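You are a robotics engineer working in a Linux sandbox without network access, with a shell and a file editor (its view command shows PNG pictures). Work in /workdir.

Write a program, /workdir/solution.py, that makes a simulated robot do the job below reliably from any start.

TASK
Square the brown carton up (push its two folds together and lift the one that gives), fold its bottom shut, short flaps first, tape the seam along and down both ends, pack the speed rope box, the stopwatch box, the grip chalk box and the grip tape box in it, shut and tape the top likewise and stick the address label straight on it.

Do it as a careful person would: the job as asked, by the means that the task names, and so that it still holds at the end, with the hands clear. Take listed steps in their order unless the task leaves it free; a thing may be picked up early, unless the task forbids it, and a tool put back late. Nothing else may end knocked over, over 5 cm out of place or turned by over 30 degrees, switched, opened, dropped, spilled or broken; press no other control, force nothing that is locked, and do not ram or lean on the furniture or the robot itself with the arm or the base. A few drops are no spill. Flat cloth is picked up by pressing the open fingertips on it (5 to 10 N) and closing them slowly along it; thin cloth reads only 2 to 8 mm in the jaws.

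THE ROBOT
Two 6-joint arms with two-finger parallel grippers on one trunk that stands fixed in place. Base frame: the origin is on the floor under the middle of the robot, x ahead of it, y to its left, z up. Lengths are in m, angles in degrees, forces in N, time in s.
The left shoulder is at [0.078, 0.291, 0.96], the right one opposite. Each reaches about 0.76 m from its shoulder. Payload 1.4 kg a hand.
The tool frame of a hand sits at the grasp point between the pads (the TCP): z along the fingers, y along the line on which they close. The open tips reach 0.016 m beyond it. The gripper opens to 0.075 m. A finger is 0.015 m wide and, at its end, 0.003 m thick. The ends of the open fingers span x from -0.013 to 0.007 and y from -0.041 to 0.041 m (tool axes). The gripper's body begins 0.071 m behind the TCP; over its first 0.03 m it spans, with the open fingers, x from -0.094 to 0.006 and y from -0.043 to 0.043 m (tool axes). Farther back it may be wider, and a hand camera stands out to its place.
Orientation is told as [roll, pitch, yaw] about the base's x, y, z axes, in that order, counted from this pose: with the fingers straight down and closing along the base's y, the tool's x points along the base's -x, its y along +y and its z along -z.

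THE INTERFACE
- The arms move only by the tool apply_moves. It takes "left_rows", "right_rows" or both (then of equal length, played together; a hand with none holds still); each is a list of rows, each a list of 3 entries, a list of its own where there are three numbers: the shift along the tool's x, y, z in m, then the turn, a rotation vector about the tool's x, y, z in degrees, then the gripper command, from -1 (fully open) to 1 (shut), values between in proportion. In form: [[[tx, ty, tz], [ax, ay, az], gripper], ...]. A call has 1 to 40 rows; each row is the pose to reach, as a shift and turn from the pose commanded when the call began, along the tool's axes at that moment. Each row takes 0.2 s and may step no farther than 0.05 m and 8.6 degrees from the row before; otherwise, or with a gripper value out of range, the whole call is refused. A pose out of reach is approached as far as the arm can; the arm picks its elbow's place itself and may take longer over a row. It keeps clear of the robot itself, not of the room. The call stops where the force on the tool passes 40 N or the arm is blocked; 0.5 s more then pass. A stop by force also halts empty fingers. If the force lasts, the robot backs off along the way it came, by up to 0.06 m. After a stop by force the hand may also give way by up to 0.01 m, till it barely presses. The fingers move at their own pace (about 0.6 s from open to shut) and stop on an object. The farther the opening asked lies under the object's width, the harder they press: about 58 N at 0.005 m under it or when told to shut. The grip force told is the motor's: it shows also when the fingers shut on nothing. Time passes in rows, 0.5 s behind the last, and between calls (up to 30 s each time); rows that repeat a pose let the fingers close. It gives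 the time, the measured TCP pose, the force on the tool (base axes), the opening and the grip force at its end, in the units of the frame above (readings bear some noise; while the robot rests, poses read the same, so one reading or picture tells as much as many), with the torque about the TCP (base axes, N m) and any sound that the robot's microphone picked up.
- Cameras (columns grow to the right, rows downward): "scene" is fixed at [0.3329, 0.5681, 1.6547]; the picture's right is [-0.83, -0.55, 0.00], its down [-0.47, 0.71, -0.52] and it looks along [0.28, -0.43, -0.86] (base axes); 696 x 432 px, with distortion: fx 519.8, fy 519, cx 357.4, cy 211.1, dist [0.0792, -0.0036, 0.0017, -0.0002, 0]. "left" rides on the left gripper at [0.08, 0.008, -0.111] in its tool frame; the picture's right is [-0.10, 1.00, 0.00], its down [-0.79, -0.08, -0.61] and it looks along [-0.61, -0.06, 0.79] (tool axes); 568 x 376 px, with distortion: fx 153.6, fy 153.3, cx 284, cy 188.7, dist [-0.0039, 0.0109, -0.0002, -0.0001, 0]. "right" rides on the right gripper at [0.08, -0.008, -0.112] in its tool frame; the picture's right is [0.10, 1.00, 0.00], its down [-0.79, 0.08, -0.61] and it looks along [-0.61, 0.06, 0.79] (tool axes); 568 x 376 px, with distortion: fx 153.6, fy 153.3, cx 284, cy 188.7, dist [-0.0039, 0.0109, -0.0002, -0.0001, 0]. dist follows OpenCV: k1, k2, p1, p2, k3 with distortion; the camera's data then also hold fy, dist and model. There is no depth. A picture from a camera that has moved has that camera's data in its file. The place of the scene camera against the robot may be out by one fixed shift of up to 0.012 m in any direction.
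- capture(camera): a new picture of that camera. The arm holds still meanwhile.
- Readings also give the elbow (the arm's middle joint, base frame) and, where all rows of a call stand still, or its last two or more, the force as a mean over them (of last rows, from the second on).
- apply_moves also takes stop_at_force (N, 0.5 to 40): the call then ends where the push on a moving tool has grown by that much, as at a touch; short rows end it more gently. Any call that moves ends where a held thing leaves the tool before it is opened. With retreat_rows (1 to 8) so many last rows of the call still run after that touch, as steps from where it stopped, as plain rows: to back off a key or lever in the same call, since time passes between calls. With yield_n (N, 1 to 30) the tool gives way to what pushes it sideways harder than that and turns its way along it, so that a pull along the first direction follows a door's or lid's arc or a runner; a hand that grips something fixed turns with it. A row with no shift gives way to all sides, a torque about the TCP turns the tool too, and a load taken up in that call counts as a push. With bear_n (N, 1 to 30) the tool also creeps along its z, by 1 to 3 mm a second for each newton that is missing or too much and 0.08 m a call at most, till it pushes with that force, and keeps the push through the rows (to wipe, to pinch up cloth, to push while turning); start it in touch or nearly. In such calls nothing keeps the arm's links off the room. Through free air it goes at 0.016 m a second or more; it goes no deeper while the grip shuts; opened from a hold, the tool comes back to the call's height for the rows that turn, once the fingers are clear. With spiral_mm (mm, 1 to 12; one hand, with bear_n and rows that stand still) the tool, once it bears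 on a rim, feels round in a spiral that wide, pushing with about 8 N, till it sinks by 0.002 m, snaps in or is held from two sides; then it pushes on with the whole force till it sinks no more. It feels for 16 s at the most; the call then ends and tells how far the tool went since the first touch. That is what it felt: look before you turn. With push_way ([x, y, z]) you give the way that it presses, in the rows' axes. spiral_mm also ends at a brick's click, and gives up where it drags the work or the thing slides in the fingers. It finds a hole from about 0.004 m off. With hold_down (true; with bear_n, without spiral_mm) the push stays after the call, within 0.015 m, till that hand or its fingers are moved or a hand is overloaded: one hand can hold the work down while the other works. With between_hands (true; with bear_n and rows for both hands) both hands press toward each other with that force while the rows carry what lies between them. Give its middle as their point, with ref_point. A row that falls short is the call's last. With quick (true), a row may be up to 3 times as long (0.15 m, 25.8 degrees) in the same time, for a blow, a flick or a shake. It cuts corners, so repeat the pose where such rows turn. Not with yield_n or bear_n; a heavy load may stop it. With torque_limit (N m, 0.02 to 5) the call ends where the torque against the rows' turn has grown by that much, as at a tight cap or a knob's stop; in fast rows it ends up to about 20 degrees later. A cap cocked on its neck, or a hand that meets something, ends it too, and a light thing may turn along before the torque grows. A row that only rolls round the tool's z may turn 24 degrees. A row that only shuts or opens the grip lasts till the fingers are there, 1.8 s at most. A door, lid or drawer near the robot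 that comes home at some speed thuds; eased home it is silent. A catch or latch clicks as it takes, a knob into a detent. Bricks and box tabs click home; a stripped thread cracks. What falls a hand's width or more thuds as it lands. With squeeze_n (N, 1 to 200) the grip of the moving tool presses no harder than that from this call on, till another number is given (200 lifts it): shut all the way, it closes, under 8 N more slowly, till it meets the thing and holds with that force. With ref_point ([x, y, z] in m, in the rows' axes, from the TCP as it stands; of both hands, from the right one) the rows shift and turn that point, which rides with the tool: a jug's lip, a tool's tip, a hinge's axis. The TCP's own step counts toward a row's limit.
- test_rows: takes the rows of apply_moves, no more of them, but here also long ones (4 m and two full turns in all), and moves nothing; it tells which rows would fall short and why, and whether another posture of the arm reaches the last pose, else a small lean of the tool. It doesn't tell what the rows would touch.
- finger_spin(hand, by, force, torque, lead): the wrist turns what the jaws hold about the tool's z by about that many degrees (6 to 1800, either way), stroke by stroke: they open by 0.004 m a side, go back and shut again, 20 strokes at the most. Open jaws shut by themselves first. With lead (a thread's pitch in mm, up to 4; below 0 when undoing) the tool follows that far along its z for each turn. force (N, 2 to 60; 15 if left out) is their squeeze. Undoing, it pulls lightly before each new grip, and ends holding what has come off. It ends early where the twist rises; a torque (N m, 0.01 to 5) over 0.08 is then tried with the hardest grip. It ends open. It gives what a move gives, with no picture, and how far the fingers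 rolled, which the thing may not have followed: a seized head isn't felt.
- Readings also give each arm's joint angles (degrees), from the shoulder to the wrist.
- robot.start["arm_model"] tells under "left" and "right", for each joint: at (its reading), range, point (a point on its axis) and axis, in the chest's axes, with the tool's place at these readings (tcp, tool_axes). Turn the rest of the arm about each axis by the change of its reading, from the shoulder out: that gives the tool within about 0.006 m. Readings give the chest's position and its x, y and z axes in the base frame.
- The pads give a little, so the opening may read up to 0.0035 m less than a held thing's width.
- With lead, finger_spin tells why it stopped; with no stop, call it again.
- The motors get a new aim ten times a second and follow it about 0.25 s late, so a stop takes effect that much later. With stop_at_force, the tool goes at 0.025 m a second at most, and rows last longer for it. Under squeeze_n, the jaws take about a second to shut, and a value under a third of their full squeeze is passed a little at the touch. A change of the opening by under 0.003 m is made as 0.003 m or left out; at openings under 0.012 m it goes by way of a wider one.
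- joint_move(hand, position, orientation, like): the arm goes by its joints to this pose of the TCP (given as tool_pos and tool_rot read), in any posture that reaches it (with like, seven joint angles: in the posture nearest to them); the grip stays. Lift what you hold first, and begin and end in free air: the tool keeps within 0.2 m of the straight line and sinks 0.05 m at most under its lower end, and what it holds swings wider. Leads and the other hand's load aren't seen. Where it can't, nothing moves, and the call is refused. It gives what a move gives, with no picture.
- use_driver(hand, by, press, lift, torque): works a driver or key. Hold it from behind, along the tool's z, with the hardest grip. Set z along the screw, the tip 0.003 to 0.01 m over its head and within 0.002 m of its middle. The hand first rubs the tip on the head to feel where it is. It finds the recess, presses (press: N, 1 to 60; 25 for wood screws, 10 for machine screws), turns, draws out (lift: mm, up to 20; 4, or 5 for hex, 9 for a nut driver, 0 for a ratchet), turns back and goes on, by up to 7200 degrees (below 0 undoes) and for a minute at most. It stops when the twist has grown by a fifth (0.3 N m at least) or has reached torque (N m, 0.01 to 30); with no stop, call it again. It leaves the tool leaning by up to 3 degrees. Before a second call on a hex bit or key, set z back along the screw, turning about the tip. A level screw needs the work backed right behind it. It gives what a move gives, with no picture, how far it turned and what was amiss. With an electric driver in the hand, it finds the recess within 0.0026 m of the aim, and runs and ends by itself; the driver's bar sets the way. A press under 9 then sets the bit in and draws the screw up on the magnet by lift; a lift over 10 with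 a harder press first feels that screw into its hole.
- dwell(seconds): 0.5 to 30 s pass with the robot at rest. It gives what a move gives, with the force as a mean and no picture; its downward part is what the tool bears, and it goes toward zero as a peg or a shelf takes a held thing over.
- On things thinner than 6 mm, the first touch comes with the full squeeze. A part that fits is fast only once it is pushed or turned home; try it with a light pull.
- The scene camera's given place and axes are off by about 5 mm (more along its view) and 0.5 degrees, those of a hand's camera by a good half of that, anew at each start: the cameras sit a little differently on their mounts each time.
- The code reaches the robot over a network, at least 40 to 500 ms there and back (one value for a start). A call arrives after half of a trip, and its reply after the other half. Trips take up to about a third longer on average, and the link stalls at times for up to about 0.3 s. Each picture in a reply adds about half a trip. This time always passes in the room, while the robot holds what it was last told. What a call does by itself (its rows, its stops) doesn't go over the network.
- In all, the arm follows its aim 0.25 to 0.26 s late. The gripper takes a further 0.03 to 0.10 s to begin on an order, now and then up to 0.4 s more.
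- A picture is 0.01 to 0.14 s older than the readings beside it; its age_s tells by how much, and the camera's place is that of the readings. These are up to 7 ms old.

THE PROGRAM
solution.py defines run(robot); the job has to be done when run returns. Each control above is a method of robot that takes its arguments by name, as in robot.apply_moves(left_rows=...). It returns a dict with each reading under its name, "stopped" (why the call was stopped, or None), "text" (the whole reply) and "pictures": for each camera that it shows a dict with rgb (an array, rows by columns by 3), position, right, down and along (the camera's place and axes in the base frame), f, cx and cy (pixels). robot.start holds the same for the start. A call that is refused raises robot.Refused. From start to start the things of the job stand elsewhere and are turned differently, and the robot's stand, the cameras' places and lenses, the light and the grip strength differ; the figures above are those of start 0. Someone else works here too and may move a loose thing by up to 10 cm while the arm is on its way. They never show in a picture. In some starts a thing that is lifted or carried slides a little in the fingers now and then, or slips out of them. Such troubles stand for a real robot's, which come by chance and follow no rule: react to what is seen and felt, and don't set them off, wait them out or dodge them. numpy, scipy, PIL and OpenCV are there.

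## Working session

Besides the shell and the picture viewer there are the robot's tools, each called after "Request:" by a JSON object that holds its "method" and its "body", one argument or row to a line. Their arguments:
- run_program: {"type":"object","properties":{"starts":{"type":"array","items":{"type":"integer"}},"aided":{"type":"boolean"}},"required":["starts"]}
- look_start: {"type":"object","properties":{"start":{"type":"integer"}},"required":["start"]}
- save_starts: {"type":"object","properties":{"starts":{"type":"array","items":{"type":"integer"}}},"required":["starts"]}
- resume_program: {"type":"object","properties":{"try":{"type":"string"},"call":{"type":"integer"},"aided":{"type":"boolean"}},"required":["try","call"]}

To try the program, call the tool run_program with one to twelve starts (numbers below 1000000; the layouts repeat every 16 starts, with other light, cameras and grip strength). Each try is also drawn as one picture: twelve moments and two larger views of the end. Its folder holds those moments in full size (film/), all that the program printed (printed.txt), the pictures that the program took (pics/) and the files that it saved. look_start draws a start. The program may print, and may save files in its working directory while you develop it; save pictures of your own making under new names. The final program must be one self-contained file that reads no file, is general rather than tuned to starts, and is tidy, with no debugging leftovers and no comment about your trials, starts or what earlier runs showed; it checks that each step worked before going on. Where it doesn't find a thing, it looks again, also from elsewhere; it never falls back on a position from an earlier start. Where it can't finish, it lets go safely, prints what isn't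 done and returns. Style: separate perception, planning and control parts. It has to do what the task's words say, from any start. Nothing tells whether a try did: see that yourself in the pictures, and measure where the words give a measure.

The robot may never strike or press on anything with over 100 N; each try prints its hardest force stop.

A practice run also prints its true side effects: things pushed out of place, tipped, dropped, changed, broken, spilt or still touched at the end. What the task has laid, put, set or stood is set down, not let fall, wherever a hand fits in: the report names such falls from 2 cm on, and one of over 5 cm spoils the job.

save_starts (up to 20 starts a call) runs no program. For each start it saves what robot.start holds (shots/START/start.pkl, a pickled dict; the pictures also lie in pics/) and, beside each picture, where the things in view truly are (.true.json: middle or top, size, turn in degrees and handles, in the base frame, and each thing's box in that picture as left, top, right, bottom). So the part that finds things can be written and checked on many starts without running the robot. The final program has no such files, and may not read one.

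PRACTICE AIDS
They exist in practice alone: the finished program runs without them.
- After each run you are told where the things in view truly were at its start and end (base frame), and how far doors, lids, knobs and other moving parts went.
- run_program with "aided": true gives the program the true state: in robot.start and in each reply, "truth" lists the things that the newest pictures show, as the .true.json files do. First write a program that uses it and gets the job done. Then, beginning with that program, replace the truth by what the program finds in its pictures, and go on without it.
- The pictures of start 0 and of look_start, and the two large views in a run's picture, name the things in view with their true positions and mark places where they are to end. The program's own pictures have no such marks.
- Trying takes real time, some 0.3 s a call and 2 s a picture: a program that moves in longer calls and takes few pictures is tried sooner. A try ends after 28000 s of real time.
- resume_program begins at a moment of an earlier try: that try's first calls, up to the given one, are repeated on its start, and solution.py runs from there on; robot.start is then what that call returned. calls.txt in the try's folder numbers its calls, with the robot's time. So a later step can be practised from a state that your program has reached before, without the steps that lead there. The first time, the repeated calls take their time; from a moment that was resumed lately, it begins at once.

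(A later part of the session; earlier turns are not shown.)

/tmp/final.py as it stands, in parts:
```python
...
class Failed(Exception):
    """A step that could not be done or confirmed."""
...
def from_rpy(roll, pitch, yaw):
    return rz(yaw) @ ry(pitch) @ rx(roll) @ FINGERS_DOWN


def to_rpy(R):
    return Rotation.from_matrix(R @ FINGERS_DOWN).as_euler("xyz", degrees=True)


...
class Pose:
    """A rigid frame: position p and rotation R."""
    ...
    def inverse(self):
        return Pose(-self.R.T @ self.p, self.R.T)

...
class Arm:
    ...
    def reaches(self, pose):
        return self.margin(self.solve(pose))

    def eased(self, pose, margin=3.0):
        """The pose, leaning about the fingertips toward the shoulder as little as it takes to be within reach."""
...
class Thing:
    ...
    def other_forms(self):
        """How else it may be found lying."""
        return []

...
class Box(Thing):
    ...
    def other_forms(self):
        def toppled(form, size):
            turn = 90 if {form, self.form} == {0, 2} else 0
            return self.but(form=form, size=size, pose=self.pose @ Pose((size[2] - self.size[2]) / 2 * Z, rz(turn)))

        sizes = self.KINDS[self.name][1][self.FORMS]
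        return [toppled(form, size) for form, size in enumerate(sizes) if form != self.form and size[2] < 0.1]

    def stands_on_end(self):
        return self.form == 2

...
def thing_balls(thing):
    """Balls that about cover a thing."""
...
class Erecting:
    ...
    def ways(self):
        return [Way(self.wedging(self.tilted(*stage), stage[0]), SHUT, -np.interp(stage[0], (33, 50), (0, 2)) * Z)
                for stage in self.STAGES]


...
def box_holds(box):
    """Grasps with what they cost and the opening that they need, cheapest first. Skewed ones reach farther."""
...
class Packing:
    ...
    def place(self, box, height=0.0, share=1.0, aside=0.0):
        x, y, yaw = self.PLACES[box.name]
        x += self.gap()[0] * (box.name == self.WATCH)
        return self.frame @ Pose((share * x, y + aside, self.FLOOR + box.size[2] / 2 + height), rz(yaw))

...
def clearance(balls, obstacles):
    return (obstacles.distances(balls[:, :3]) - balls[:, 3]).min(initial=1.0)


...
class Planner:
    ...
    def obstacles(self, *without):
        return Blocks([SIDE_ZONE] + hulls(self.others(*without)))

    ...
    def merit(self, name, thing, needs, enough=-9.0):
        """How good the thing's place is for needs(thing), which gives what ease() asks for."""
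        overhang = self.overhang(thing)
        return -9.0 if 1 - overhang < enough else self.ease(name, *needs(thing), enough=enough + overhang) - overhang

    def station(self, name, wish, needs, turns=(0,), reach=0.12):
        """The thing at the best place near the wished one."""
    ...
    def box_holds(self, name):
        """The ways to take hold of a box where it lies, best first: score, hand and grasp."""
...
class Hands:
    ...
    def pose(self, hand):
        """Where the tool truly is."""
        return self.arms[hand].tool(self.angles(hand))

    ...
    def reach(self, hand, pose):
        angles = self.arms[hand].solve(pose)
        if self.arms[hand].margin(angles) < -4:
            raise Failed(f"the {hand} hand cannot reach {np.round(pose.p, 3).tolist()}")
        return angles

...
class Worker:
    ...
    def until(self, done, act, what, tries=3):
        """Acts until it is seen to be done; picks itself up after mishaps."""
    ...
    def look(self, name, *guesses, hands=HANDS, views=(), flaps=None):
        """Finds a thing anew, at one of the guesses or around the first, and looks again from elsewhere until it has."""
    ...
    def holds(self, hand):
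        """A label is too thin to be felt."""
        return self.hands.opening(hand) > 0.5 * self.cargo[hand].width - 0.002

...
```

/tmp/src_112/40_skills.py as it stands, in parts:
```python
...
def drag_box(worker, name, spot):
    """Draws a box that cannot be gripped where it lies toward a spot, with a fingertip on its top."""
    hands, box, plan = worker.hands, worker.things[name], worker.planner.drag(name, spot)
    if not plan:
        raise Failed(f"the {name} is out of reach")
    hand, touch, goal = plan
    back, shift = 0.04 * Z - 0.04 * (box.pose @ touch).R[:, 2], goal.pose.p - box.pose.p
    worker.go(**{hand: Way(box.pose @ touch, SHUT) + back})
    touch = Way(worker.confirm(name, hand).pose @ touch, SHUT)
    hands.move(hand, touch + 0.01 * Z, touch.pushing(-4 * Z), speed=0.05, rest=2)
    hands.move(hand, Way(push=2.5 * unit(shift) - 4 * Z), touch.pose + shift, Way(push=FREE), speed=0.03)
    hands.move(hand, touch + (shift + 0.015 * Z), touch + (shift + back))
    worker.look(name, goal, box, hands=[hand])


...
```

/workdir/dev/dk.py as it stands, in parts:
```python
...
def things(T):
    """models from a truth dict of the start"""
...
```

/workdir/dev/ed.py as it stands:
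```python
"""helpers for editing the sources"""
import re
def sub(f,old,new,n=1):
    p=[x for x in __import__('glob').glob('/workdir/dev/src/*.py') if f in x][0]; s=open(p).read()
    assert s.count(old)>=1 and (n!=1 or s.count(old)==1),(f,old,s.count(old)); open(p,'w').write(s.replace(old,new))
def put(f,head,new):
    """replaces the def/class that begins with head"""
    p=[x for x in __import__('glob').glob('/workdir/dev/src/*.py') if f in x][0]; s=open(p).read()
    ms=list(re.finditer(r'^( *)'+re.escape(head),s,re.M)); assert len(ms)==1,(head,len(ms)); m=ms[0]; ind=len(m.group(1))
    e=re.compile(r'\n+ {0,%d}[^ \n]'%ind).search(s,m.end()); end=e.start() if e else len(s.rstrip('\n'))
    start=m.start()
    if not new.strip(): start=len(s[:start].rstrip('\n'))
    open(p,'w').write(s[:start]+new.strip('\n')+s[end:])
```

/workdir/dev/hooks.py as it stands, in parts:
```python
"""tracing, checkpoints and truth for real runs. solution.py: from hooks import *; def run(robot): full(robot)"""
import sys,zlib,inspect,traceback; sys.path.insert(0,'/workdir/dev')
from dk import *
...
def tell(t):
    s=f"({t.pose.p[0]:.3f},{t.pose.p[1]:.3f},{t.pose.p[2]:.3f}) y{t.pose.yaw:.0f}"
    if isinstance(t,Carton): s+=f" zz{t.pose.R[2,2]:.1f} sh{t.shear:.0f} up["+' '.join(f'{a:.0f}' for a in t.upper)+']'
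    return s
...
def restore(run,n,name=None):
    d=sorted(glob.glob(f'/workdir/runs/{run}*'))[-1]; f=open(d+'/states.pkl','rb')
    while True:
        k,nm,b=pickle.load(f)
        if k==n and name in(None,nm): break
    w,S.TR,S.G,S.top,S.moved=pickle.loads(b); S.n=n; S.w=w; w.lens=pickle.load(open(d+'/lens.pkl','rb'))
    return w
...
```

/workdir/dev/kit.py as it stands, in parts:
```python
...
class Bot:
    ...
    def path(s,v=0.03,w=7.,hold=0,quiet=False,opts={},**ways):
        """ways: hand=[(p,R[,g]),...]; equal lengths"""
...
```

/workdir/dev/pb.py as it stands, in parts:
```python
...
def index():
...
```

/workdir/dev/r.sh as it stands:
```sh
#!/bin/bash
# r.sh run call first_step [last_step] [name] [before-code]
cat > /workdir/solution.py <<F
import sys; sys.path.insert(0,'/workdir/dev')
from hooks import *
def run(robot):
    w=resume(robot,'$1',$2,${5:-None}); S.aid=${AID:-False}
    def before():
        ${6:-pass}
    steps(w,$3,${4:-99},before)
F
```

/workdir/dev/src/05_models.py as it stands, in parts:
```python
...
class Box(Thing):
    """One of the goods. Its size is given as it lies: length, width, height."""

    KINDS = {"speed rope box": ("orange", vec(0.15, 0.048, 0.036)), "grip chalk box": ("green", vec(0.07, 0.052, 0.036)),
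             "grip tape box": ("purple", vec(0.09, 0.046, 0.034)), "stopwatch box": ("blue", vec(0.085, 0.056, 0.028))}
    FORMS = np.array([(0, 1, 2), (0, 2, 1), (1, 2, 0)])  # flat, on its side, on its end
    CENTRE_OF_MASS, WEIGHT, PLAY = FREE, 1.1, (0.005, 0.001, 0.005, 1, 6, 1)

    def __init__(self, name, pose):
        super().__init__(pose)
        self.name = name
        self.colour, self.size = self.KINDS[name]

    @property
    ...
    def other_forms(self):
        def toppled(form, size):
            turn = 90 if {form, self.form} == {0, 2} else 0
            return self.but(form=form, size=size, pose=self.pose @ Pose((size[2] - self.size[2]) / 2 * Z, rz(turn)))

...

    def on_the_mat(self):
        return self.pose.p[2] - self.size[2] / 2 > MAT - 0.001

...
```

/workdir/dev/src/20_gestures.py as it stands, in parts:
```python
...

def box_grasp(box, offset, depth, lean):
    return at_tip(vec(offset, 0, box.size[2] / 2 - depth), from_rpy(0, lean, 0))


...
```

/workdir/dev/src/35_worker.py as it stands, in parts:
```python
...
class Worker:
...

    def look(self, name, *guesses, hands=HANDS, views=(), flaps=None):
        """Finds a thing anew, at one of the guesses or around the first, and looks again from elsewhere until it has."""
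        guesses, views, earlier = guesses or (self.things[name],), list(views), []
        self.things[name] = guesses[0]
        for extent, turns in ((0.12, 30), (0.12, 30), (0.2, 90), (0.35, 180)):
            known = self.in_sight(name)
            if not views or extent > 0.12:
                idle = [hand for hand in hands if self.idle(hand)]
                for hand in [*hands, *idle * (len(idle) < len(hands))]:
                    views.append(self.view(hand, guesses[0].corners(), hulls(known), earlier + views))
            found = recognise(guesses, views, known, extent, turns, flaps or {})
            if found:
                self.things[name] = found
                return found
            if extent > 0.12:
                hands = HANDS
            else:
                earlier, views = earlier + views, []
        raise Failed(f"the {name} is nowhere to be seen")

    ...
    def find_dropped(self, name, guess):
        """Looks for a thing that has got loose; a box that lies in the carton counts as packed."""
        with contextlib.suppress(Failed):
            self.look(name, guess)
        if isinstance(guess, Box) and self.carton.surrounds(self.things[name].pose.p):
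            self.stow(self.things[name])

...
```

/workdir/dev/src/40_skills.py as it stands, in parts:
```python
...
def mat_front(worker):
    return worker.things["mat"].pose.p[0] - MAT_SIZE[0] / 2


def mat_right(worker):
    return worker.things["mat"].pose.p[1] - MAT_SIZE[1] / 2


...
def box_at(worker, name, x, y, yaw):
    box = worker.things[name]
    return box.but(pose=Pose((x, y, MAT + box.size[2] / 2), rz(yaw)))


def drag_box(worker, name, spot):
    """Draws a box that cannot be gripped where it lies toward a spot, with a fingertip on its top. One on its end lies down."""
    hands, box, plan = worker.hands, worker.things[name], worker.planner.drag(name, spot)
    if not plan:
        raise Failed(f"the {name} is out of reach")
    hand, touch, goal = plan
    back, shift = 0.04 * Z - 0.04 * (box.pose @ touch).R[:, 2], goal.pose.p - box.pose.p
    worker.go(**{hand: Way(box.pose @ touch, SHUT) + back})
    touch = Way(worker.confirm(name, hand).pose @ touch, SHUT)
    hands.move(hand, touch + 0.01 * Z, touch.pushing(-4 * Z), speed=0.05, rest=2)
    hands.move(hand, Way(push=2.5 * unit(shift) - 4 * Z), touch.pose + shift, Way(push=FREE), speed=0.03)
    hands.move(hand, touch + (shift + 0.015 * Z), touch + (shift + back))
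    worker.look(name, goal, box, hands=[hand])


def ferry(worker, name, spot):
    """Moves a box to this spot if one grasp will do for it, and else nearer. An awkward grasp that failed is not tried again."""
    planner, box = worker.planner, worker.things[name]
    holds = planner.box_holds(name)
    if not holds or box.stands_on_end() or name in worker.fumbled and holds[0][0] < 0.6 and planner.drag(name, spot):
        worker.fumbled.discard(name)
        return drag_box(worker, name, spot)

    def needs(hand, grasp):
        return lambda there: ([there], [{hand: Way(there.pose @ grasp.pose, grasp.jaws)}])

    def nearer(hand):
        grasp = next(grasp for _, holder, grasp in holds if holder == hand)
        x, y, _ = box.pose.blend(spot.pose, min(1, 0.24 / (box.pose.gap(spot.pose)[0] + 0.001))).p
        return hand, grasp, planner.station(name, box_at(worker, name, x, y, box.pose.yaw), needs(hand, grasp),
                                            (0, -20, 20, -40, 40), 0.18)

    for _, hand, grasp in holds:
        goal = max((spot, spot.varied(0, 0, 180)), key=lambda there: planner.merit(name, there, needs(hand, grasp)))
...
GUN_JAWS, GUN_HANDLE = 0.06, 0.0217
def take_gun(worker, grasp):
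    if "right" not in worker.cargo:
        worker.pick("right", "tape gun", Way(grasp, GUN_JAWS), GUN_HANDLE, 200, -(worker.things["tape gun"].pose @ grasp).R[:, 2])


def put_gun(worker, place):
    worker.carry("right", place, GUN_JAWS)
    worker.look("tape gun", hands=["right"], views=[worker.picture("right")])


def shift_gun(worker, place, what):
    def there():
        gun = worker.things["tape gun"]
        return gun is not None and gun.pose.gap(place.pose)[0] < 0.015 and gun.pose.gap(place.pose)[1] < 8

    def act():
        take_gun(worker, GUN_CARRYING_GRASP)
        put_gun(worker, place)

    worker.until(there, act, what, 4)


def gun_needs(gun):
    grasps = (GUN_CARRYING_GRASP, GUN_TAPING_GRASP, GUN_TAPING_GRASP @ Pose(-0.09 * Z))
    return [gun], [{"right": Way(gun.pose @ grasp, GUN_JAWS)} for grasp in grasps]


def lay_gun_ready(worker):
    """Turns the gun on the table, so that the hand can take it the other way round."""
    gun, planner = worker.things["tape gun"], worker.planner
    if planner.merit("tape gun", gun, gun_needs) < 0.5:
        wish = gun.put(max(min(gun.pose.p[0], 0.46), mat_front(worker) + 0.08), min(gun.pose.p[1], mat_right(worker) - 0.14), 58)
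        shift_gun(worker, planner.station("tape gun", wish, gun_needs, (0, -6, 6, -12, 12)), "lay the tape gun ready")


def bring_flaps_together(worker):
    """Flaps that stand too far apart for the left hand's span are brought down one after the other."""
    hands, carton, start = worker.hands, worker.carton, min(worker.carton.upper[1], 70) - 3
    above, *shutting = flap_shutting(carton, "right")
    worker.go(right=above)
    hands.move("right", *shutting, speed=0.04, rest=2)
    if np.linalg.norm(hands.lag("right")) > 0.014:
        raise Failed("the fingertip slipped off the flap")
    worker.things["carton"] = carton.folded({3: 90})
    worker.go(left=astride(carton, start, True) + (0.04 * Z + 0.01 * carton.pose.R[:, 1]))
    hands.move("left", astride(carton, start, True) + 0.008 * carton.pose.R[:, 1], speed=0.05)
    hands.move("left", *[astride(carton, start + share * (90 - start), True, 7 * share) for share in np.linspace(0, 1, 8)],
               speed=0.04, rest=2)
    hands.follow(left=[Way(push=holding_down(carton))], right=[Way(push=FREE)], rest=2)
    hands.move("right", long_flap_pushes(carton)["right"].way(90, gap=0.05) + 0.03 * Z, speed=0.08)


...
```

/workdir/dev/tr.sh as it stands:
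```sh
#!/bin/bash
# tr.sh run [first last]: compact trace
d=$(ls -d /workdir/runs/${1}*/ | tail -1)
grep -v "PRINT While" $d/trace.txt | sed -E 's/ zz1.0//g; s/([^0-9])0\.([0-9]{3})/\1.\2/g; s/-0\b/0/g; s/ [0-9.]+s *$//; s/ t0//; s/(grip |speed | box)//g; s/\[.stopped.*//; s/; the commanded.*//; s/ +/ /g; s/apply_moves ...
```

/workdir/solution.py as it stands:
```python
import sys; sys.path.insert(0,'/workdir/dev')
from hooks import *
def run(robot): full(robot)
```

```bash
cd /workdir/dev; export OMP_NUM_THREADS=1 OPENBLAS_NUM_THREADS=1; cat > /tmp/e1.py <<'E'
import sys; sys.path.insert(0,'/workdir/dev')
from ed import *
sub('05_','FORMS = np.array([(0, 1, 2), (0, 2, 1), (1, 2, 0)])','FORMS = np.array([(0, 1, 2), (0, 2, 1), (2, 1, 0)])')
sub('05_','turn = 90 if {form, self.form} == {0, 2} else 0','turn = 90 if {form, self.form} == {1, 2} else 0')
sub('05_','''    def on_the_mat(self):''','''    def tipped(self, angle):
        """Tipped over an edge of its foot, about its y."""
        edge = Pose(self.size / 2 * (np.sign(angle), 0, -1))
        return self.but(pose=self.pose @ Pose(edge.p, ry(angle)) @ edge.inverse())

    def on_the_mat(self):''')
sub('35_','''    def look(self, name, *guesses, hands=HANDS, views=(), flaps=None):
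        """Finds a thing anew, at one of the guesses or around the first, and looks again from elsewhere until it has."""''',
'''    def look(self, name, *guesses, hands=HANDS, views=(), flaps=None, turned=30):
        """Finds a thing anew, at one of the guesses or around the first, and looks again from elsewhere until it has."""''')
sub('35_','''        for extent, turns in ((0.12, 30), (0.12, 30), (0.2, 90), (0.35, 180)):''','''        for extent, turns in ((0.12, turned), (0.12, turned), (0.2, max(turned, 90)), (0.35, 180)):''')
sub('35_','''            self.look(name, guess)
''','''            self.look(name, guess, turned=180)
''')
sub('20_','''def box_grasp(''','''def gun_grasp(arm, gun):
    """The usual grasp for carrying the gun, unless it lies so askew that only another one is within reach."""
    upright = [gun.pose @ Pose((-0.062, -0.0177, 0), from_rpy(0, 0, flip)) for flip in (0, 180)]
    grasps = [GUN_CARRYING_GRASP] + [gun.pose.inverse() @ arm.eased(pose) for pose in upright]
    return max(grasps, key=lambda grasp: min(-1, arm.reaches(gun.pose @ grasp)))


def box_grasp(''')
put('40_','def shift_gun','''
def gun_needs(gun, *grasps):
    grasps = grasps or (GUN_TAPING_GRASP, GUN_TAPING_GRASP @ Pose(-0.09 * Z))
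    return [gun], [{"right": Way(gun.pose @ grasp, GUN_JAWS)} for grasp in (GUN_CARRYING_GRASP, *grasps)]


def gun_station(worker, gun, turns, *grasps):
    """A place beside the mat at which the gun can be held in several ways."""
    wish = gun.put(max(min(gun.pose.p[0], 0.46), mat_front(worker) + 0.08), min(gun.pose.p[1], mat_right(worker) - 0.14), 58)
    return worker.planner.station("tape gun", wish, lambda there: gun_needs(there, *grasps), turns)


def shift_gun(worker, place, what):
    """If the gun has to be taken in a way that will not do for this place, it is set down and taken anew on the way."""
    arm = worker.hands.arms["right"]

    def there():
        gun = worker.things["tape gun"]
        return gun is not None and gun.pose.gap(place.pose)[0] < 0.015 and gun.pose.gap(place.pose)[1] < 8

    def act():
        if "right" not in worker.cargo:
            take_gun(worker, gun_grasp(arm, worker.things["tape gun"]))
        grasp = worker.cargo["right"].grasp
        direct = arm.reaches(place.pose @ grasp) > -2
        put_gun(worker, place if direct else gun_station(worker, place, range(-120, 31, 15), grasp))

    worker.until(there, act, what, 5)
''')
s=open('/workdir/dev/src/40_skills.py').read()
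old=s[s.index('def gun_needs(gun):'):s.index('def bring_flaps_together')]
sub('40_',old,'''def lay_gun_ready(worker):
    """Turns the gun on the table, so that the hand can take it the other way round."""
    gun = worker.things["tape gun"]
    if worker.planner.merit("tape gun", gun, gun_needs) < 0.5:
        shift_gun(worker, gun_station(worker, gun, (0, -6, 6, -12, 12)), "lay the tape gun ready")


''')
sub('40_','''with a fingertip on its top. One on its end lies down."""''','''with a fingertip on its top."""''')
sub('40_','''    if not holds or box.stands_on_end() or name in worker.fumbled''','''    if not holds or name in worker.fumbled''')
sub('40_','''        return drag_box(worker, name, spot)

''','''        return drag_box(worker, name, spot)
    if box.stands_on_end():
        return lay_box_down(worker, name, holds)

''')
sub('40_','''def ferry(worker''','''def lay_box_down(worker, name, holds):
    """Sets a box that stands on its end down so far tipped that it sinks onto its face."""
    planner, box = worker.planner, worker.things[name]
    wish = box_at(worker, name, min(box.pose.p[0], 0.45), box.pose.p[1], box.pose.yaw)

    def needs(hand, grasp, angle, there):
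        way = Way(there.tipped(angle).pose @ grasp.pose, grasp.jaws)
        return [there, there.tipped(90 * np.sign(angle))], [{hand: way}, {hand: way + 0.03 * Z}]

    def plans():
        for (_, hand, grasp), angle in itertools.product(holds[:6], (-55, 55)):
            needed = functools.partial(needs, hand, grasp, angle)
            goal = planner.station(name, wish, needed, range(-60, 61, 30), 0.09)
            yield planner.merit(name, goal, needed), hand, grasp, goal, angle

    _, hand, grasp, goal, angle = next((plan for plan in plans() if plan[0] > 0.5), None) or max(plans(), key=lambda plan: plan[0])
    worker.pick(hand, name, grasp, box.size[1], box.squeeze)
    worker.carry(hand, goal.tipped(angle), grasp.jaws)
    worker.look(name, goal.other_forms()[0].put(*goal.tipped(90 * np.sign(angle)).pose.p[:2], goal.pose.yaw))


def ferry(worker''')
E
python /tmp/e1.py; cat > /tmp/g3.py <<'E'
import sys; sys.path.insert(0,'/workdir/dev')
from hooks import *
w=restore('116_start89',540,'ferry'); name='grip chalk box'; b0=w.things[name]; print(tell(b0),b0.size,b0.form)
class Stop(Exception): pass
def pick(hand,name,grasp,*a): print('   pick',hand,np.round(to_rpy((w.things[name].pose@grasp.pose).R)),np.round(grasp.pose.p,3),end=' '); w._g=grasp
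def carry(hand,goal,jaws):
    P=goal.pose@w._g.pose; print('->',tell(goal),np.round(to_rpy(P.R)),f'margin {w.hands.arms[hand].reaches(P):.0f}',end=' '); raise Stop
w.pick,w.carry=pick,carry
rng=np.random.default_rng(0)
for nm in ('grip chalk box','grip tape box','stopwatch box'):
  keep=w.things[nm]
  for k in range(8):
    x,y,yaw=(0.366,0.087,161) if k==0 else (rng.uniform(.33,.55),rng.uniform(.05,.35),rng.uniform(-90,90))
    b=Box(nm,Pose((x,y,MAT+Box.KINDS[nm][1][2]/2),rz(yaw))).other_forms()[1]
    if clearance(thing_balls(b),w.planner.obstacles(nm))<0.005: continue
    w.things[nm]=b; holds=w.planner.box_holds(nm); t0=time.time(); print(nm,tell(b),len(holds),end='')
    if holds:
        try: sol.lay_box_down.__wrapped__(w,nm,holds)
        except Stop: pass
    print(f'{time.time()-t0:.1f}s')
  w.things[nm]=keep
E
python /tmp/g3.py
```

```text
(0.366,0.087,0.757) y71 [0.052 0.036 0.07 ] 2
grip chalk box (0.366,0.087,0.757) y161 57   pick right [  0.   0. 161.] [0.    0.    0.031] -> (0.330,0.150,0.757) y131 [  0. -55. 131.] margin 11 0.5s
grip chalk box (0.470,0.131,0.757) y-83 35   pick left [  0.   0. -83.] [0.    0.    0.031] -> (0.460,0.167,0.757) y-83 [ -0. -55. -83.] margin 27 0.0s
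grip chalk box (0.463,0.269,0.757) y8 26   pick left [0. 0. 8.] [0.    0.    0.031] -> (0.414,0.219,0.757) y8 [  0. -55.   8.] margin 17 0.0s
grip chalk box (0.536,0.295,0.757) y-90 48   pick left [  0.   0. -90.] [0.    0.    0.031] -> (0.465,0.271,0.757) y-90 [ -0. -55. -90.] margin 7 0.1s
grip chalk box (0.519,0.060,0.757) y41 28   pick left [-10.   0.  41.] [0.    0.003 0.031] -> (0.423,0.096,0.757) y41 [-10. -55.  41.] margin 28 0.1s
grip chalk box (0.396,0.177,0.757) y-85 44   pick left [  0.   0. -85.] [0.    0.    0.031] -> (0.453,0.213,0.757) y-85 [  0. -55. -85.] margin 25 0.1s
grip tape box (0.357,0.251,0.767) y26 29   pick left [ 0.  0. 26.] [0.    0.    0.041] -> (0.378,0.232,0.762) y26 [ -0. -55.  26.] margin 10 0.1s
grip tape box (0.465,0.165,0.767) y89 46   pick left [ 0.  0. 89.] [0.    0.    0.041] -> (0.413,0.187,0.762) y59 [  0. -55.  59.] margin 7 0.3s
grip tape box (0.546,0.256,0.767) y27 32   pick left [ -0. -15.  27.] [-0.004  0.     0.04 ] -> (0.384,0.263,0.762) y57 [-0. 40. 57.] margin 13 0.9s
grip tape box (0.481,0.167,0.767) y-66 25   pick left [  0.   0. -66.] [0.    0.    0.041] -> (0.432,0.162,0.762) y-66 [  0. -55. -66.] margin 36 0.0s
grip tape box (0.489,0.208,0.767) y-34 21   pick left [  0.   0. -34.] [0.    0.    0.041] -> (0.413,0.232,0.762) y-34 [ -0. -55. -34.] margin 17 0.0s
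grip tape box (0.437,0.317,0.767) y78 51   pick left [ 0.  0. 78.] [0.    0.    0.041] -> (0.428,0.334,0.762) y78 [  0. -55.  78.] margin 14 0.1s
grip tape box (0.409,0.221,0.767) y-32 26   pick left [  0.   0. -32.] [0.    0.    0.041] -> (0.371,0.260,0.762) y-32 [  0. -55. -32.] margin 7 0.0s
stopwatch box (0.461,0.151,0.764) y-20 20   pick left [  0.   0. -20.] [0.    0.    0.038] -> (0.412,0.180,0.758) y-20 [  0. -55. -20.] margin 15 0.0s
stopwatch box (0.526,0.118,0.764) y22 31   pick left [ -0. -15.  22.] [-0.004  0.     0.038] -> (0.430,0.165,0.758) y52 [-0. 40. 52.] margin 7 0.9s
stopwatch box (0.505,0.119,0.764) y-81 25   pick left [  0.   0. -81.] [0.    0.    0.038] -> (0.443,0.174,0.758) y-81 [  0. -55. -81.] margin 29 0.0s
```

```bash
cd /workdir/dev; export OMP_NUM_THREADS=1 OPENBLAS_NUM_THREADS=1; cat > /tmp/e2.py <<'E'
import sys; sys.path.insert(0,'/workdir/dev')
from ed import *
put('40_','def lay_box_down','''
def lay_box_down(worker, name, holds):
    """Sets a box that stands on its end down so far tipped that it sinks onto its face."""
    planner, box = worker.planner, worker.things[name]
    wish = box_at(worker, name, min(box.pose.p[0], 0.45), box.pose.p[1], box.pose.yaw)

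    def needs(there):
        way = Way(there.tipped(55 * side).pose @ grasp.pose, grasp.jaws)
        return [there, there.tipped(90 * side)], [{hand: way}, {hand: way + 0.03 * Z}]

    for (_, hand, grasp), side in itertools.product(holds[:6], (-1, 1)):
        goal = planner.station(name, wish, needs, range(-60, 61, 30))
        if planner.merit(name, goal, needs) > 0.3:
            break
    else:
        raise Failed(f"there is no room to lay the {name} down")
    worker.pick(hand, name, grasp, box.size[1], box.squeeze)
    worker.carry(hand, goal.tipped(55 * side), grasp.jaws)
    worker.look(name, goal.other_forms()[0].put(*goal.tipped(90 * side).pose.p[:2], goal.pose.yaw))
''')
E
python /tmp/e2.py; python /tmp/g3.py | head -5; python wrap.py | tail -3
./r.sh 116_start89 540 5 99 "'take_box'" "b=w.things['grip chalk box']; w.things['grip chalk box']=b.but(size=b.size[[1,0,2]],pose=b.pose@Pose(FREE,rz(90))); w.find_dropped('tape gun',w.things['tape gun'])"; cat ../solution.py
```

```text
(0.366,0.087,0.757) y71 [0.052 0.036 0.07 ] 2
grip chalk box (0.366,0.087,0.757) y161 57   pick right [  0.   0. 161.] [0.    0.    0.031] -> (0.330,0.150,0.757) y131 [  0. -55. 131.] margin 11 0.6s
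grip chalk box (0.470,0.131,0.757) y-83 35   pick left [  0.   0. -83.] [0.    0.    0.031] -> (0.460,0.167,0.757) y-83 [ -0. -55. -83.] margin 27 0.0s
grip chalk box (0.463,0.269,0.757) y8 26   pick left [0. 0. 8.] [0.    0.    0.031] -> (0.414,0.219,0.757) y8 [  0. -55.   8.] margin 17 0.0s
grip chalk box (0.536,0.295,0.757) y-90 48   pick left [  0.   0. -90.] [0.    0.    0.031] -> (0.465,0.271,0.757) y-90 [ -0. -55. -90.] margin 7 0.1s
import sys; sys.path.insert(0,'/workdir/dev')
from hooks import *
def run(robot):
    w=resume(robot,'116_start89',540,'take_box'); S.aid=False
    def before():
        b=w.things['grip chalk box']; w.things['grip chalk box']=b.but(size=b.size[[1,0,2]],pose=b.pose@Pose(FREE,rz(90))); w.find_dropped('tape gun',w.things['tape gun'])
    steps(w,5,99,before)
```

Request:
{"method": "resume_program", "body": {
  "try": "116_start89",
  "call": 540,
  "aided": true
}}

```text
start 89: the program ran to its end; ended at 2390 s after 346 calls; force stops 1, the hardest at 40 N; side effects: none; picture: runs/117_start89/film.png
truly, at the start (base frame, m): brown carton middle [0.385, 0.005, 0.724], turned -90.0 degrees; speed rope box middle [0.447, 0.346, 0.738], turned 101.0 degrees; brown carton inside top [0.343, 0.005, 0.8], turned -90.0 degrees; stopwatch box middle [0.315, 0.2, 0.734], turned 3.0 degrees; grip chalk box middle [0.476, 0.181, 0.738], turned 15.0 degrees; grip tape box middle [0.598, 0.126, 0.737], turned -85.0 degrees; address label middle [0.586, -0.26, 0.795], turned -90.0 degrees; brown carton back bottom flap middle [0.299, -0.145, 0.733], turned to 0.0 degrees (shut 90.0, open 0.0); brown carton front bottom flap middle [0.299, 0.005, 0.724], turned to 0.0 degrees (shut 90.0, open 0.0); brown carton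 left bottom flap middle [0.303, 0.03, 0.73], turned to 0.0 degrees (shut 90.0, open 0.0); brown carton right bottom flap middle [0.303, -0.17, 0.726], turned to -0.0 degrees (shut 90.0, open 0.0); brown carton left wall middle [0.385, 0.03, 0.73], turned to 2.0 degrees (shut 90.0, open 0.0); brown carton back wall middle [0.385, -0.145, 0.733], turned to 178.0 degrees (shut 90.0, open 0.0); brown carton left top flap middle [0.467, 0.03, 0.73], turned to 0.0 degrees (shut 90.0, open 0.0); brown carton right wall middle [0.385, -0.17, 0.726], turned to 2.0 degrees (shut 90.0, open 0.0); brown carton front top flap middle [0.471, 0.005, 0.724], turned to 0.0 degrees (shut 90.0, open 0.0)
truly, at the end (base frame, m): brown carton middle [0.468, -0.139, 0.772], turned 180.0 degrees; address label middle [0.469, -0.095, 0.822], turned -92.0 degrees; red tape gun middle [0.416, -0.431, 0.749], turned 10.0 degrees; brown carton front top flap middle [0.469, -0.101, 0.82], turned to 90.2 degrees (shut 90.0, open 0.0); label feeder middle [0.626, -0.26, 0.757], turned -90.0 degrees; brown carton right top flap middle [0.405, -0.061, 0.816], turned to 89.9 degrees (shut 90.0, open 0.0); brown carton left top flap middle [0.532, -0.063, 0.816], turned to 89.9 degrees (shut 90.0, open 0.0); brown carton right wall middle [0.367, -0.061, 0.772], turned to 89.7 degrees (shut 90.0, open 0.0); brown carton back top flap middle [0.469, -0.023, 0.82], turned to 90.2 degrees (shut 90.0, open 0.0); game ball middle [0.305, -0.715, 0.733], turned 90.0 degrees
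truly, parts that move: brown carton back bottom flap turns from 90 (shut) to 0 (open) degrees: 0 at the start, -14.6 to 90.3 on the way, 90 at the end; brown carton front bottom flap turns from 90 (shut) to 0 (open) degrees: 0 at the start, -7.6 to 90.3 on the way, 90 at the end; brown carton left bottom flap turns from 90 (shut) to 0 (open) degrees: 0 at the start, 0 to 134.2 on the way, 89.7 at the end; brown carton right bottom flap turns from 90 (shut) to 0 (open) degrees: -0 at the start, -0 to 138.4 on the way, 89.7 at the end; brown carton left wall turns from 90 (shut) to 0 (open) degrees: 2 at the start, 2 to 135 on the way, 89.7 at the end; brown carton back wall turns from 90 (shut) to 0 (open) degrees: 178 at the start, 45 to 178 on the way, 90.3 at the end; brown carton left top flap turns from 90 (shut) to 0 (open) degrees: 0 at the start, 0 to 130.8 on the way, 89.9 at the end; brown carton right wall turns from 90 (shut) to 0 (open) degrees: 2 at the start, 2 to 135 on the way, 89.7 at the end
DONE
```

```bash
cd /workdir/dev; ./tr.sh 117_start89 540 600; ./tr.sh 117_start89 600 900 | grep -n -i -E "gun|FAIL|!!" | head -40
```

```text
 ~544 tape gun 2v (.537,-.394,.749) y150 sup0.33 ERR 0,-3,-1 y0.6 TILT 2
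544 1427s pack
 544 1427s take_box chalk
 544 1427s hand_over chalk
 544 1427s shift_box chalk 8
 544 1427s ferry chalk (.380,.065,.757) y0
 544 1427s lay_box_down chalk
 ~547 chalk 1v (.369,.084,.757) y159 sup0.73 ERR 3,-2,0 y-1.5 TILT 90
 ~562 chalk 2v (.334,.135,.740) y128 sup0.71 ERR -1,-1,0 y0.4 TILT 180
 ~566 chalk 1v (.334,.136,.740) y-52 sup0.68 ERR -1,0,0 y0.2 TILT 180
 571 1507s put_in
 ~576 carton 2v (.418,-.167,.772) y0 sh90 up[-2 -65 -1 -64] sup0.62 ERR 1,0,0 y0.2 sh0 up[-2 -1 -1 1]
 ~576 cargo chalk moved [-6. 0. -3.] [0. 1. 0.] sup0.58 ERR(tool) [-1. 3. 2.] tilt 180 mine 1
 ~589 carton 2v (.418,-.167,.772) y0 sh90 up[-2 -65 -1 -63] sup0.65 ERR 0,0,0 y0.2 sh0 up[-2 -1 -1 2]
 ~589 judge_inside
 rope (-.013,.050,-.025) y0 ERR 1,-1,0 y0.1 (-.013,.051,-.025) y0
 chalk (.036,-.021,-.025) y-90 ERR 0,0,0 y0.1 TILT 180 (.036,-.021,-.025) y-90
 589 1553s take_box tape
 589 1553s hand_over tape
 589 1553s shift_box tape 8
 589 1553s ferry tape (.380,.068,.739) y0
 ~591 tape 1v (.352,.293,.739) y0 sup0.66 ERR -2,1,2 y0.1
48: 756 2012s lay_gun_ready
49: 756 2012s gun_station (.537,-.394,.749) y150
50: 756 2012s shift_gun (.445,-.433,.749) y58 lay the tape gun ready
51: 756 2012s take_gun
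52: ~758 tape gun 1v (.538,-.394,.749) y150 sup0.68 ERR 2,-4,-1 y0.1 TILT 2
53: 764 2033s put_gun (.445,-.433,.749) y58
54: ~772 tape gun 1v (.447,-.434,.749) y58 sup0.72 ERR 3,-2,0 y0.6
58: 785 2090s take_gun
59: ~787 tape gun 1v (.446,-.434,.749) y57 sup0.76 no truth
60: 791 2110s run_gun_along
61: ~795 cargo tape gun moved [ 2. 0. 0.] [0. 0. 0.] sup0.40 ERR(tool) [3. 1. 3.] tilt 92 mine 91
62: !! 797 ['heard: rip']
63: !! 798 ['heard: rip']
64: !! 799 ['heard: rip, rip, rip']
65: !! 802 ['heard: rip, rip, rip']
66: !! 803 ['heard: rip']
67: !! 804 ['heard: rip']
68: !! 807 ['heard: snap']
69: 810 2182s put_gun (.446,-.434,.749) y57
70: ~819 tape gun 1v (.450,-.432,.749) y57 sup0.77 ERR 2,-1,0 y0.3
73:824 2221s return_gun
74: 824 2221s shift_gun (.413,-.425,.749) y11 put the tape gun back
75: 824 2221s take_gun
76: ~826 tape gun 1v (.447,-.434,.749) y56 sup0.42 ERR 0,-4,0 y0.1
77: 832 2240s put_gun (.413,-.425,.749) y11
78: ~840 tape gun 1v (.416,-.429,.749) y10 sup0.31 ERR 1,-1,0 y0.1
```

```bash
cd /workdir/dev
cp -r src /tmp/src_117; sed -n 1,298p src/08_seeing.py; sed -n 344,360p src/08_seeing.py
```

```text
# =====================================================================================
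# Perception: colours, edges, and fitting a model to pictures
# =====================================================================================

# Hue and its tolerance, then the ranges of saturation and brightness, all relative to the colour of the table.
COLOURS = {"card": (-51, 17, (0.17, 0.44), (-1.15, 9)), "tape": (-58, 12, (0.47, 9), (-1.6, 9)),
           "orange": (-42, 22, (0.24, 9), (-1.6, 9)), "red": (-2, 14, (0.35, 9), (-1.8, 9)),
           "purple": (63, 17, (0.18, 9), (-2.2, 9)), "blue": (132, 20, (0.18, 9), (-2.2, 9)),
           "green": (211, 10, (0.22, 9), (-2.2, 9)), "mat": (195, 8, (0.2, 0.85), (-2, 9)),
           "white": (0, 400, (-1, 0.2), (0.12, 9)), "dark": (0, 400, (-1, 0.3), (-9, -0.55)),
           "drawing": (-45, 25, (0.13, 9), (-2, 0.3))}
PRINTED = [colour for colour, _ in Box.KINDS.values()]
DAB = cv2.getStructuringElement(cv2.MORPH_ELLIPSE, (9, 9))


def within(values, low, high, blur):
    return np.clip(0.5 + np.minimum(values - low, high - values) / blur, 0, 1)


def tints(rgb):
    """Red and blue against green, and brightness, on a logarithmic scale."""
    r, g, b = np.moveaxis(np.log(np.asarray(rgb, np.float32) + 8), -1, 0)
    return np.stack([r - g, b - g, (r + g + b) / 3], -1)


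def spread_out(image, size):
    return cv2.dilate(cv2.blur(image, (5, 5)), np.ones((size, size), np.uint8))


def sample(image, pixels, outside=0.0):
    flat = np.ascontiguousarray(pixels.reshape(len(pixels), -1, 2), np.float32)
    values = cv2.remap(image, flat, None, cv2.INTER_LINEAR, borderValue=(outside,) * 4)
    return values.reshape(pixels.shape[:-1] + image.shape[2:])


class View(Camera):
    """A picture with its camera, and with what the robot itself covers in it."""

    STEP, into_carton = 4, False

    def __init__(self, picture, name):
        super().__init__(picture)
        self.name, self.rgb = name, np.ascontiguousarray(picture["rgb"], np.uint8)
        self.hidden = np.zeros(self.rgb.shape[:2], bool)
        self.angles, self.clear_to, self.neutral, self.cache = None, None, vec(-0.08, -0.02, 4.9), {}

    def coarse_pixels(self):
        rows, columns = self.hidden.shape
        return np.stack(np.meshgrid(np.arange(2, columns, self.STEP), np.arange(2, rows, self.STEP)), -1)

    def coarse_rays(self):
        if "rays" not in self.cache:
            pixels = self.coarse_pixels()
            self.cache["rays"] = self.bearings(pixels).reshape(*pixels.shape[:2], 3)
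        return self.cache["rays"] @ self.pose.R.T

    def coarse(self, image):
        return image[2::self.STEP, 2::self.STEP]

    def mark_robot(self, balls):
        rays, centres, radii = self.coarse_rays(), balls[:, :3] - self.pose.p, balls[:, 3]
        along = rays @ centres.T
        covered = (along > 0) & ((centres ** 2).sum(1) - along ** 2 < radii ** 2)
        self.clear_to = np.where(self.hidden, np.float32(0), self.in_full(np.where(covered, along - radii, 9).min(-1)))
        self.clear_to = self.behind([TRUNK]).clear_to

    def in_full(self, depth):
        return cv2.resize(cv2.erode(depth.astype(np.float32), np.ones((3, 3), np.uint8)), self.hidden.shape[::-1],
                          interpolation=cv2.INTER_NEAREST)

    def behind(self, blocks):
        """This view with what these blocks cover taken as unseen."""
        rays, view = self.coarse_rays(), copy.copy(self)
        depth = Blocks(blocks).hits(self.pose.p, rays.reshape(-1, 3)).min(0, initial=9).reshape(rays.shape[:2])
        view.clear_to = np.minimum(self.clear_to, self.in_full(depth))
        return view

    def shows(self, points, pixels=None):
        """Which of these points lie in the picture and are not covered."""
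        pixels = self.project(points) if pixels is None else pixels
        return sample(self.clear_to, pixels) > np.linalg.norm(points - self.pose.p, axis=-1)

    def table_tints(self):
        rays = self.coarse_rays()
        points = self.pose.p + rays * ((TABLE - self.pose.p[2]) / np.minimum(rays[..., 2:], -1e-3))
        found = tints(self.coarse(self.rgb))
        pale = np.hypot(found[..., 0] + 0.08, found[..., 1] + 0.02) < 0.16
        return found[pale & (abs(points[..., :2] - (0.54, -0.05)) < (0.14, 0.55)).all(-1) & self.shows(points)]

    def balance(self, neutral, hiding=()):
        """Takes over the camera's colour of the table, at the brightness that the table has in this picture."""
        table = self.behind(hiding).table_tints()
        self.neutral, self.cache = np.r_[neutral[:2], np.median(table[:, 2]) if len(table) > 150 else neutral[2]], {}

    def tint(self):
        if "tint" not in self.cache:
            self.cache["tint"] = tints(cv2.GaussianBlur(self.rgb, (0, 0), 0.6)) - self.neutral.astype(np.float32)
        return self.cache["tint"]

    def hued(self, colour):
        """From 0 to 1, how well each pixel has this colour."""
        red, blue, brightness = np.moveaxis(self.tint(), -1, 0)
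        hue, tolerance, saturations, brightnesses = COLOURS[colour]
        tolerance = tolerance + np.float32(22) * (self.rgb.max(-1) > 244)
        like = (within(wrap(np.degrees(np.arctan2(blue, red)) - hue), -tolerance, tolerance, 8)
                * within(np.hypot(red, blue), *saturations, 0.08) * within(brightness, *brightnesses, 0.25))
        if colour == "orange" and self.into_carton:  # where the card is as deep a brown as a faded orange
            like *= within(red, 0.5, 9, 0.1)
        return like

    def material_map(self, material):
        like, (red, blue, brightness) = self.hued(material), np.moveaxis(self.tint(), -1, 0)
        if material in PRINTED:  # with white lettering, and a white band along one side
            pale = within(np.hypot(red, blue), -1, 0.25, 0.08) * within(brightness, -1.4, 9, 0.25)
            band = 0.9 * pale if self.into_carton else 0.5 * self.hued("white")
            like = np.maximum(cv2.morphologyEx(like, cv2.MORPH_CLOSE, DAB), band * spread_out(like, 41))
        if material in ("red", "tape"):  # which glare, and pale in a glancing light
            glare = within(brightness, 0.15, 9, 0.2) * within(red, -0.06, 9, 0.06) * spread_out(self.hued("red"), 61)
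            like = np.maximum(like, 0.7 * (np.maximum(glare, self.hued("card")) if material == "tape" else glare))
        if material == "card":  # which may also be in deep shadow, glaring, or under tape
            unsure = np.maximum(within(brightness, -9, -1.15, 0.25) * within(red, -0.05, 9, 0.08), self.rgb.min(-1) > 215)
            like = np.maximum(like, np.maximum(0.5 * unsure, 0.8 * self.hued("tape")))
        return np.round(255 * like).astype(np.uint8)

    def likeness(self, material, pixels):
        """From 0 to 1, how much the picture looks like this material at these pixels."""
        if material not in self.cache:
            self.cache[material] = self.material_map(material)
        return sample(self.cache[material], pixels) / 255

    def looking_in(self):
        """This view, taken to show the inside of the carton, where all that is pale belongs to a box."""
        view = copy.copy(self)
        view.into_carton, view.cache = True, {}
        return view


def all_lines(blocks):
    return np.vstack([block.lines() for block in blocks])


class Edges:
    """Short pieces of a model's edges in one view, each with the picture's edges that lie across its normal."""

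    PEAKS = 4

    def __init__(self, view, blocks, others, reach):
        self.view, lines = view, all_lines(blocks)
        scale = view.K[0, 0] / np.linalg.norm(lines.mean(1) - view.pose.p, axis=1)
        counts = np.linalg.norm(lines[:, 1] - lines[:, 0], axis=1) * np.minimum(scale, 700)
        counts = np.where(counts < 2.5, 0, np.ceil(counts / 11)).astype(int)
        self.line = np.repeat(np.arange(len(lines)), counts)
        self.share = np.concatenate([(np.arange(n) + 0.5) / n for n in counts])
        self.points = self.on(lines)
        along = (lines[self.line, 1] - lines[self.line, 0]) / counts[self.line, None] * 0.3
        self.pixels = view.project(self.points)
        self.tangent = view.project(self.points + along) - self.pixels
        length = np.linalg.norm(self.tangent, axis=1) + 1e-9
        self.normal = self.tangent[:, ::-1] * (-1, 1) / length[:, None]
        self.offsets, self.weights = np.zeros((2, len(self.line), self.PEAKS))
        self.gradient, self.inner = np.zeros((len(self.line), 3)), np.zeros(len(self.line), bool)
        self.keep((length > 0.7) & (length < 30))
        if len(self.line):
            self.keep(view.shows(self.points[:, None],
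                                 self.pixels[:, None] + vec(-3, 0, 3)[:, None] * self.normal[:, None]).all(1))
        sides = self.visible_sides(blocks, others) if len(self.line) else None
        if len(self.line):
            self.gradient = np.stack([((view.project(self.points + 1e-4 * axis) - self.pixels) * self.normal).sum(1) / 1e-4
                                      for axis in np.eye(3)], 1)
            self.measure(sides, reach)

    def on(self, lines):
        return lines[self.line, 0] + self.share[:, None] * (lines[self.line, 1] - lines[self.line, 0])

    def keep(self, which):
        for name in ("line", "share", "points", "pixels", "tangent", "normal", "offsets", "weights", "gradient", "inner"):
            setattr(self, name, getattr(self, name)[which])

    def visible_sides(self, blocks, others):
        """Drops hidden pieces and seams within a plane; returns the materials on the two sides of the others."""
        view, scene = self.view, Blocks(blocks + others)
        rays = self.points - view.pose.p
        distance = np.linalg.norm(rays, axis=1)
        seen = scene.hits(view.pose.p, rays / distance[:, None]).min(0) > distance - 0.002
        self.keep(seen)
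        if not seen.any():
            return None
        own = {block.material for block in blocks}
        kinds = np.array([block.material if block.material in own else "" for block in blocks + others])
        materials, normals, spots = [], [], []
        for side in (-0.8, 0.8):
            rays = view.bearings(self.pixels + side * self.normal * np.maximum(1, 0.2 / distance[seen, None])) @ view.pose.R.T
            hits = scene.hits(view.pose.p, rays)
            block, depth = hits.argmin(0), hits.min(0)
            spots.append(view.pose.p + rays * np.minimum(depth, 9)[:, None])
            local = np.einsum("nj,njk->nk", spots[-1] - scene.p[block, 0], scene.R[block])
            normals.append(scene.R[block, :, (abs(local) - scene.half[block, 0]).argmax(1)])
            materials.append(np.where(depth < 9, kinds[block], ""))
        flush = (abs((normals[0] * normals[1]).sum(1)) > 0.97) & (abs(((spots[0] - spots[1]) * normals[0]).sum(1)) < 0.003)
        real = (materials[0] != materials[1]) | (~flush & (materials[0] != ""))
        self.inner = materials[0] == materials[1]
        self.keep(real)
        return materials[0][real], materials[1][real]

    def measure(self, sides, reach):
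        """Finds the strongest edges across each piece, weighted by how well the colours beside them fit."""
        half = int(np.clip(reach * np.median(np.linalg.norm(self.gradient, axis=1)), 3, 25)) + 3
        steps = np.arange(-half, half + 0.1, 0.5)
        grid = (self.pixels[:, None, None] + steps[:, None, None] * self.normal[:, None, None]
                + vec(-1.2, -0.4, 0.4, 1.2)[:, None] * self.tangent[:, None, None])
        profile = sample(self.view.tint(), grid).mean(2)
        slope = np.linalg.norm(profile[:, 2:] - profile[:, :-2], axis=-1)[:, 4:-4]
        middle, before, after = slope[:, 1:-1], slope[:, :-2], slope[:, 2:]
        weights = np.where((middle > before) & (middle >= after), middle ** 2 / (middle ** 2 + 0.04 ** 2), 0)
        offsets = steps[6:-6] + 0.25 * np.clip((after - before) / (2 * middle - before - after + 1e-9), -1, 1)
        clear = self.view.shows(self.points[:, None, None], grid).all(2)
        weights *= clear[:, :-12] & clear[:, 12:]
        for material in set(np.concatenate(sides)) - {""}:
            likeness = self.view.likeness(material, grid).mean(2)
            beside = [(likeness[:, :-12] + likeness[:, 2:-10]) / 2, (likeness[:, 10:-2] + likeness[:, 12:]) / 2]
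            least = 0.5 if material in PRINTED else 0.15
            for own, other, like in zip(sides, sides[::-1], beside):
                weights[own == material] *= least + (1 - least) * like[own == material]
                weights[(own != material) & (other == material)] *= 1 - 0.85 * like[(own != material) & (other == material)]
        best = np.argsort(-weights, axis=1)[:, :self.PEAKS]
        self.offsets, self.weights = np.take_along_axis(offsets, best, 1), np.take_along_axis(weights, best, 1)


def match_edges(shifts, offsets, weights, blur):
    """For pieces shifted along their normals: how well each is matched, and the offset that draws it."""
    nearness = weights * np.exp(-0.5 * ((shifts[..., None] - offsets) / np.reshape(blur, (-1, 1))) ** 2)
    matched = nearness.sum(-1)
    return matched, (nearness * offsets).sum(-1) / (matched + 1e-9)


def edge_score(matched):
    return (np.log(1 + matched / 0.15) - 0.5).sum(-1) / 3


def chance_score(edges):
    """The score that chance would give these pieces; less is asked of edges between faces of one material."""
    return sum(np.where(e.inner, 0.1, 0.22).sum() for e in edges)


def roughness(edges):
    """By how many pixels the model may miss each piece."""
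    return 0.001 * np.concatenate([np.linalg.norm(e.gradient, axis=1) for e in edges])


def colour_fill(blocks, views, others):
    """The solid angle that these blocks cover in the views, and how much of it has their colours."""
    area = filled = 0
    for view in views:
        rays, corners = view.coarse_rays(), np.vstack([block.corners() for block in blocks]) - view.pose.p
        middle = unit(corners.mean(0))
        widest = (corners @ middle / np.linalg.norm(corners, axis=1)).min()
        near = rays @ middle > (widest - 0.01 if widest > 0 else -1)
        hits = Blocks(blocks + others).hits(view.pose.p, rays[near])
        first, depth = hits.argmin(0), hits.min(0)
        unhidden = depth < view.coarse(view.clear_to)[near]
        sizes = (view.STEP / view.K[0, 0]) ** 2 * (rays[near] @ view.pose.R[:, 2]) ** 3 * unhidden
        for material in {block.material for block in blocks}:
            shown = sizes * np.isin(first, [k for k, block in enumerate(blocks) if block.material == material])
            area, filled = area + shown.sum(), filled + shown @ view.likeness(material, view.coarse_pixels())[near]
    return area, filled


def fit(vary, spread, views, others=(), reach=0.012, rounds=2):
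    """The thing vary(x) that best fits the edges in the views, for x about as large as `spread`. The cameras may wobble a little.

    It carries `support` (the share of its edges that were found), its `score`, and the score that `chance` would give."""
    count, spread, rng = len(spread), np.asarray(spread, float), np.random.default_rng(0)
    x = np.zeros(count + 3 * len(views))
    for turn in range(rounds):
        blocks = vary(*x[:count] * spread).blocks()
        edges = [Edges(view, blocks, list(others), reach / (1 + turn)) for view in views]
        lines, moved = all_lines(blocks), x * (np.arange(len(x)) < count)
        motions = [(all_lines(vary(*(x[:count] + 0.01 * step) * spread).blocks()) - lines) * 100 for step in np.eye(count)]
        J = np.hstack([np.vstack([np.stack([(e.gradient * e.on(motion)).sum(1) for motion in motions], 1) for e in edges]),
                       block_diag(*[np.cross(e.points - e.view.pose.p, e.gradient) * np.radians(0.4) for e in edges])])
        offsets, weights = np.vstack([e.offsets for e in edges]), np.vstack([e.weights for e in edges])
        tries = x - moved + 0.7 * rng.normal(size=(1 if turn else 16, len(x))) * (np.arange(len(x)) < count)
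        tries[0] = x - moved
        for blur in (1.2, 1.0, 0.8, 0.8, 0.8) if turn else (3, 2.4, 2, 1.6, 1.3, 1.0, 1.0, 0.8, 0.8):
            blur = blur * np.hypot(1, roughness(edges) / 0.8)
            matched, drawn = match_edges(tries @ J.T, offsets, weights, blur)
            weight = matched / (matched + 0.15) / blur ** 2 / 3
            normal = np.einsum("sm,mi,mj->sij", weight, J, J, optimize=True) + np.eye(len(x))
            tries = np.linalg.solve(normal, ((weight * drawn) @ J - moved)[..., None])[..., 0]
        scores = edge_score(matched) - 0.5 * ((tries + moved) ** 2).sum(1)
        best = scores.argmax()
        x = moved + tries[best]
    support = np.minimum(matched[best], 1).sum() / (len(J) + 5)
    return vary(*x[:count] * spread).but(support=support, score=scores[best], chance=chance_score(edges))




def find(thing, views, extent, turns, known=(), each=4):
    """The thing where the views show it, within an extent about its pose and at one of these turns from it; or None."""
    others, fits = hulls(known), []
    for guesses in search(thing, [view.behind(others) for view in views], extent, turns, each=each):
        fits += [fit(guess.varied, (0.011, 0.011, 9), views, others, 0.02) for guess in guesses]
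        fits += [fit(max(fits, key=by_score).varied, (0.011, 0.011, 9), views, others, 0.016)]
        if max(fits, key=by_score).support > 1.3 * thing.SUPPORT:
            break
    best = max(fits, key=by_score)
    return best if best.support > thing.SUPPORT else None
```

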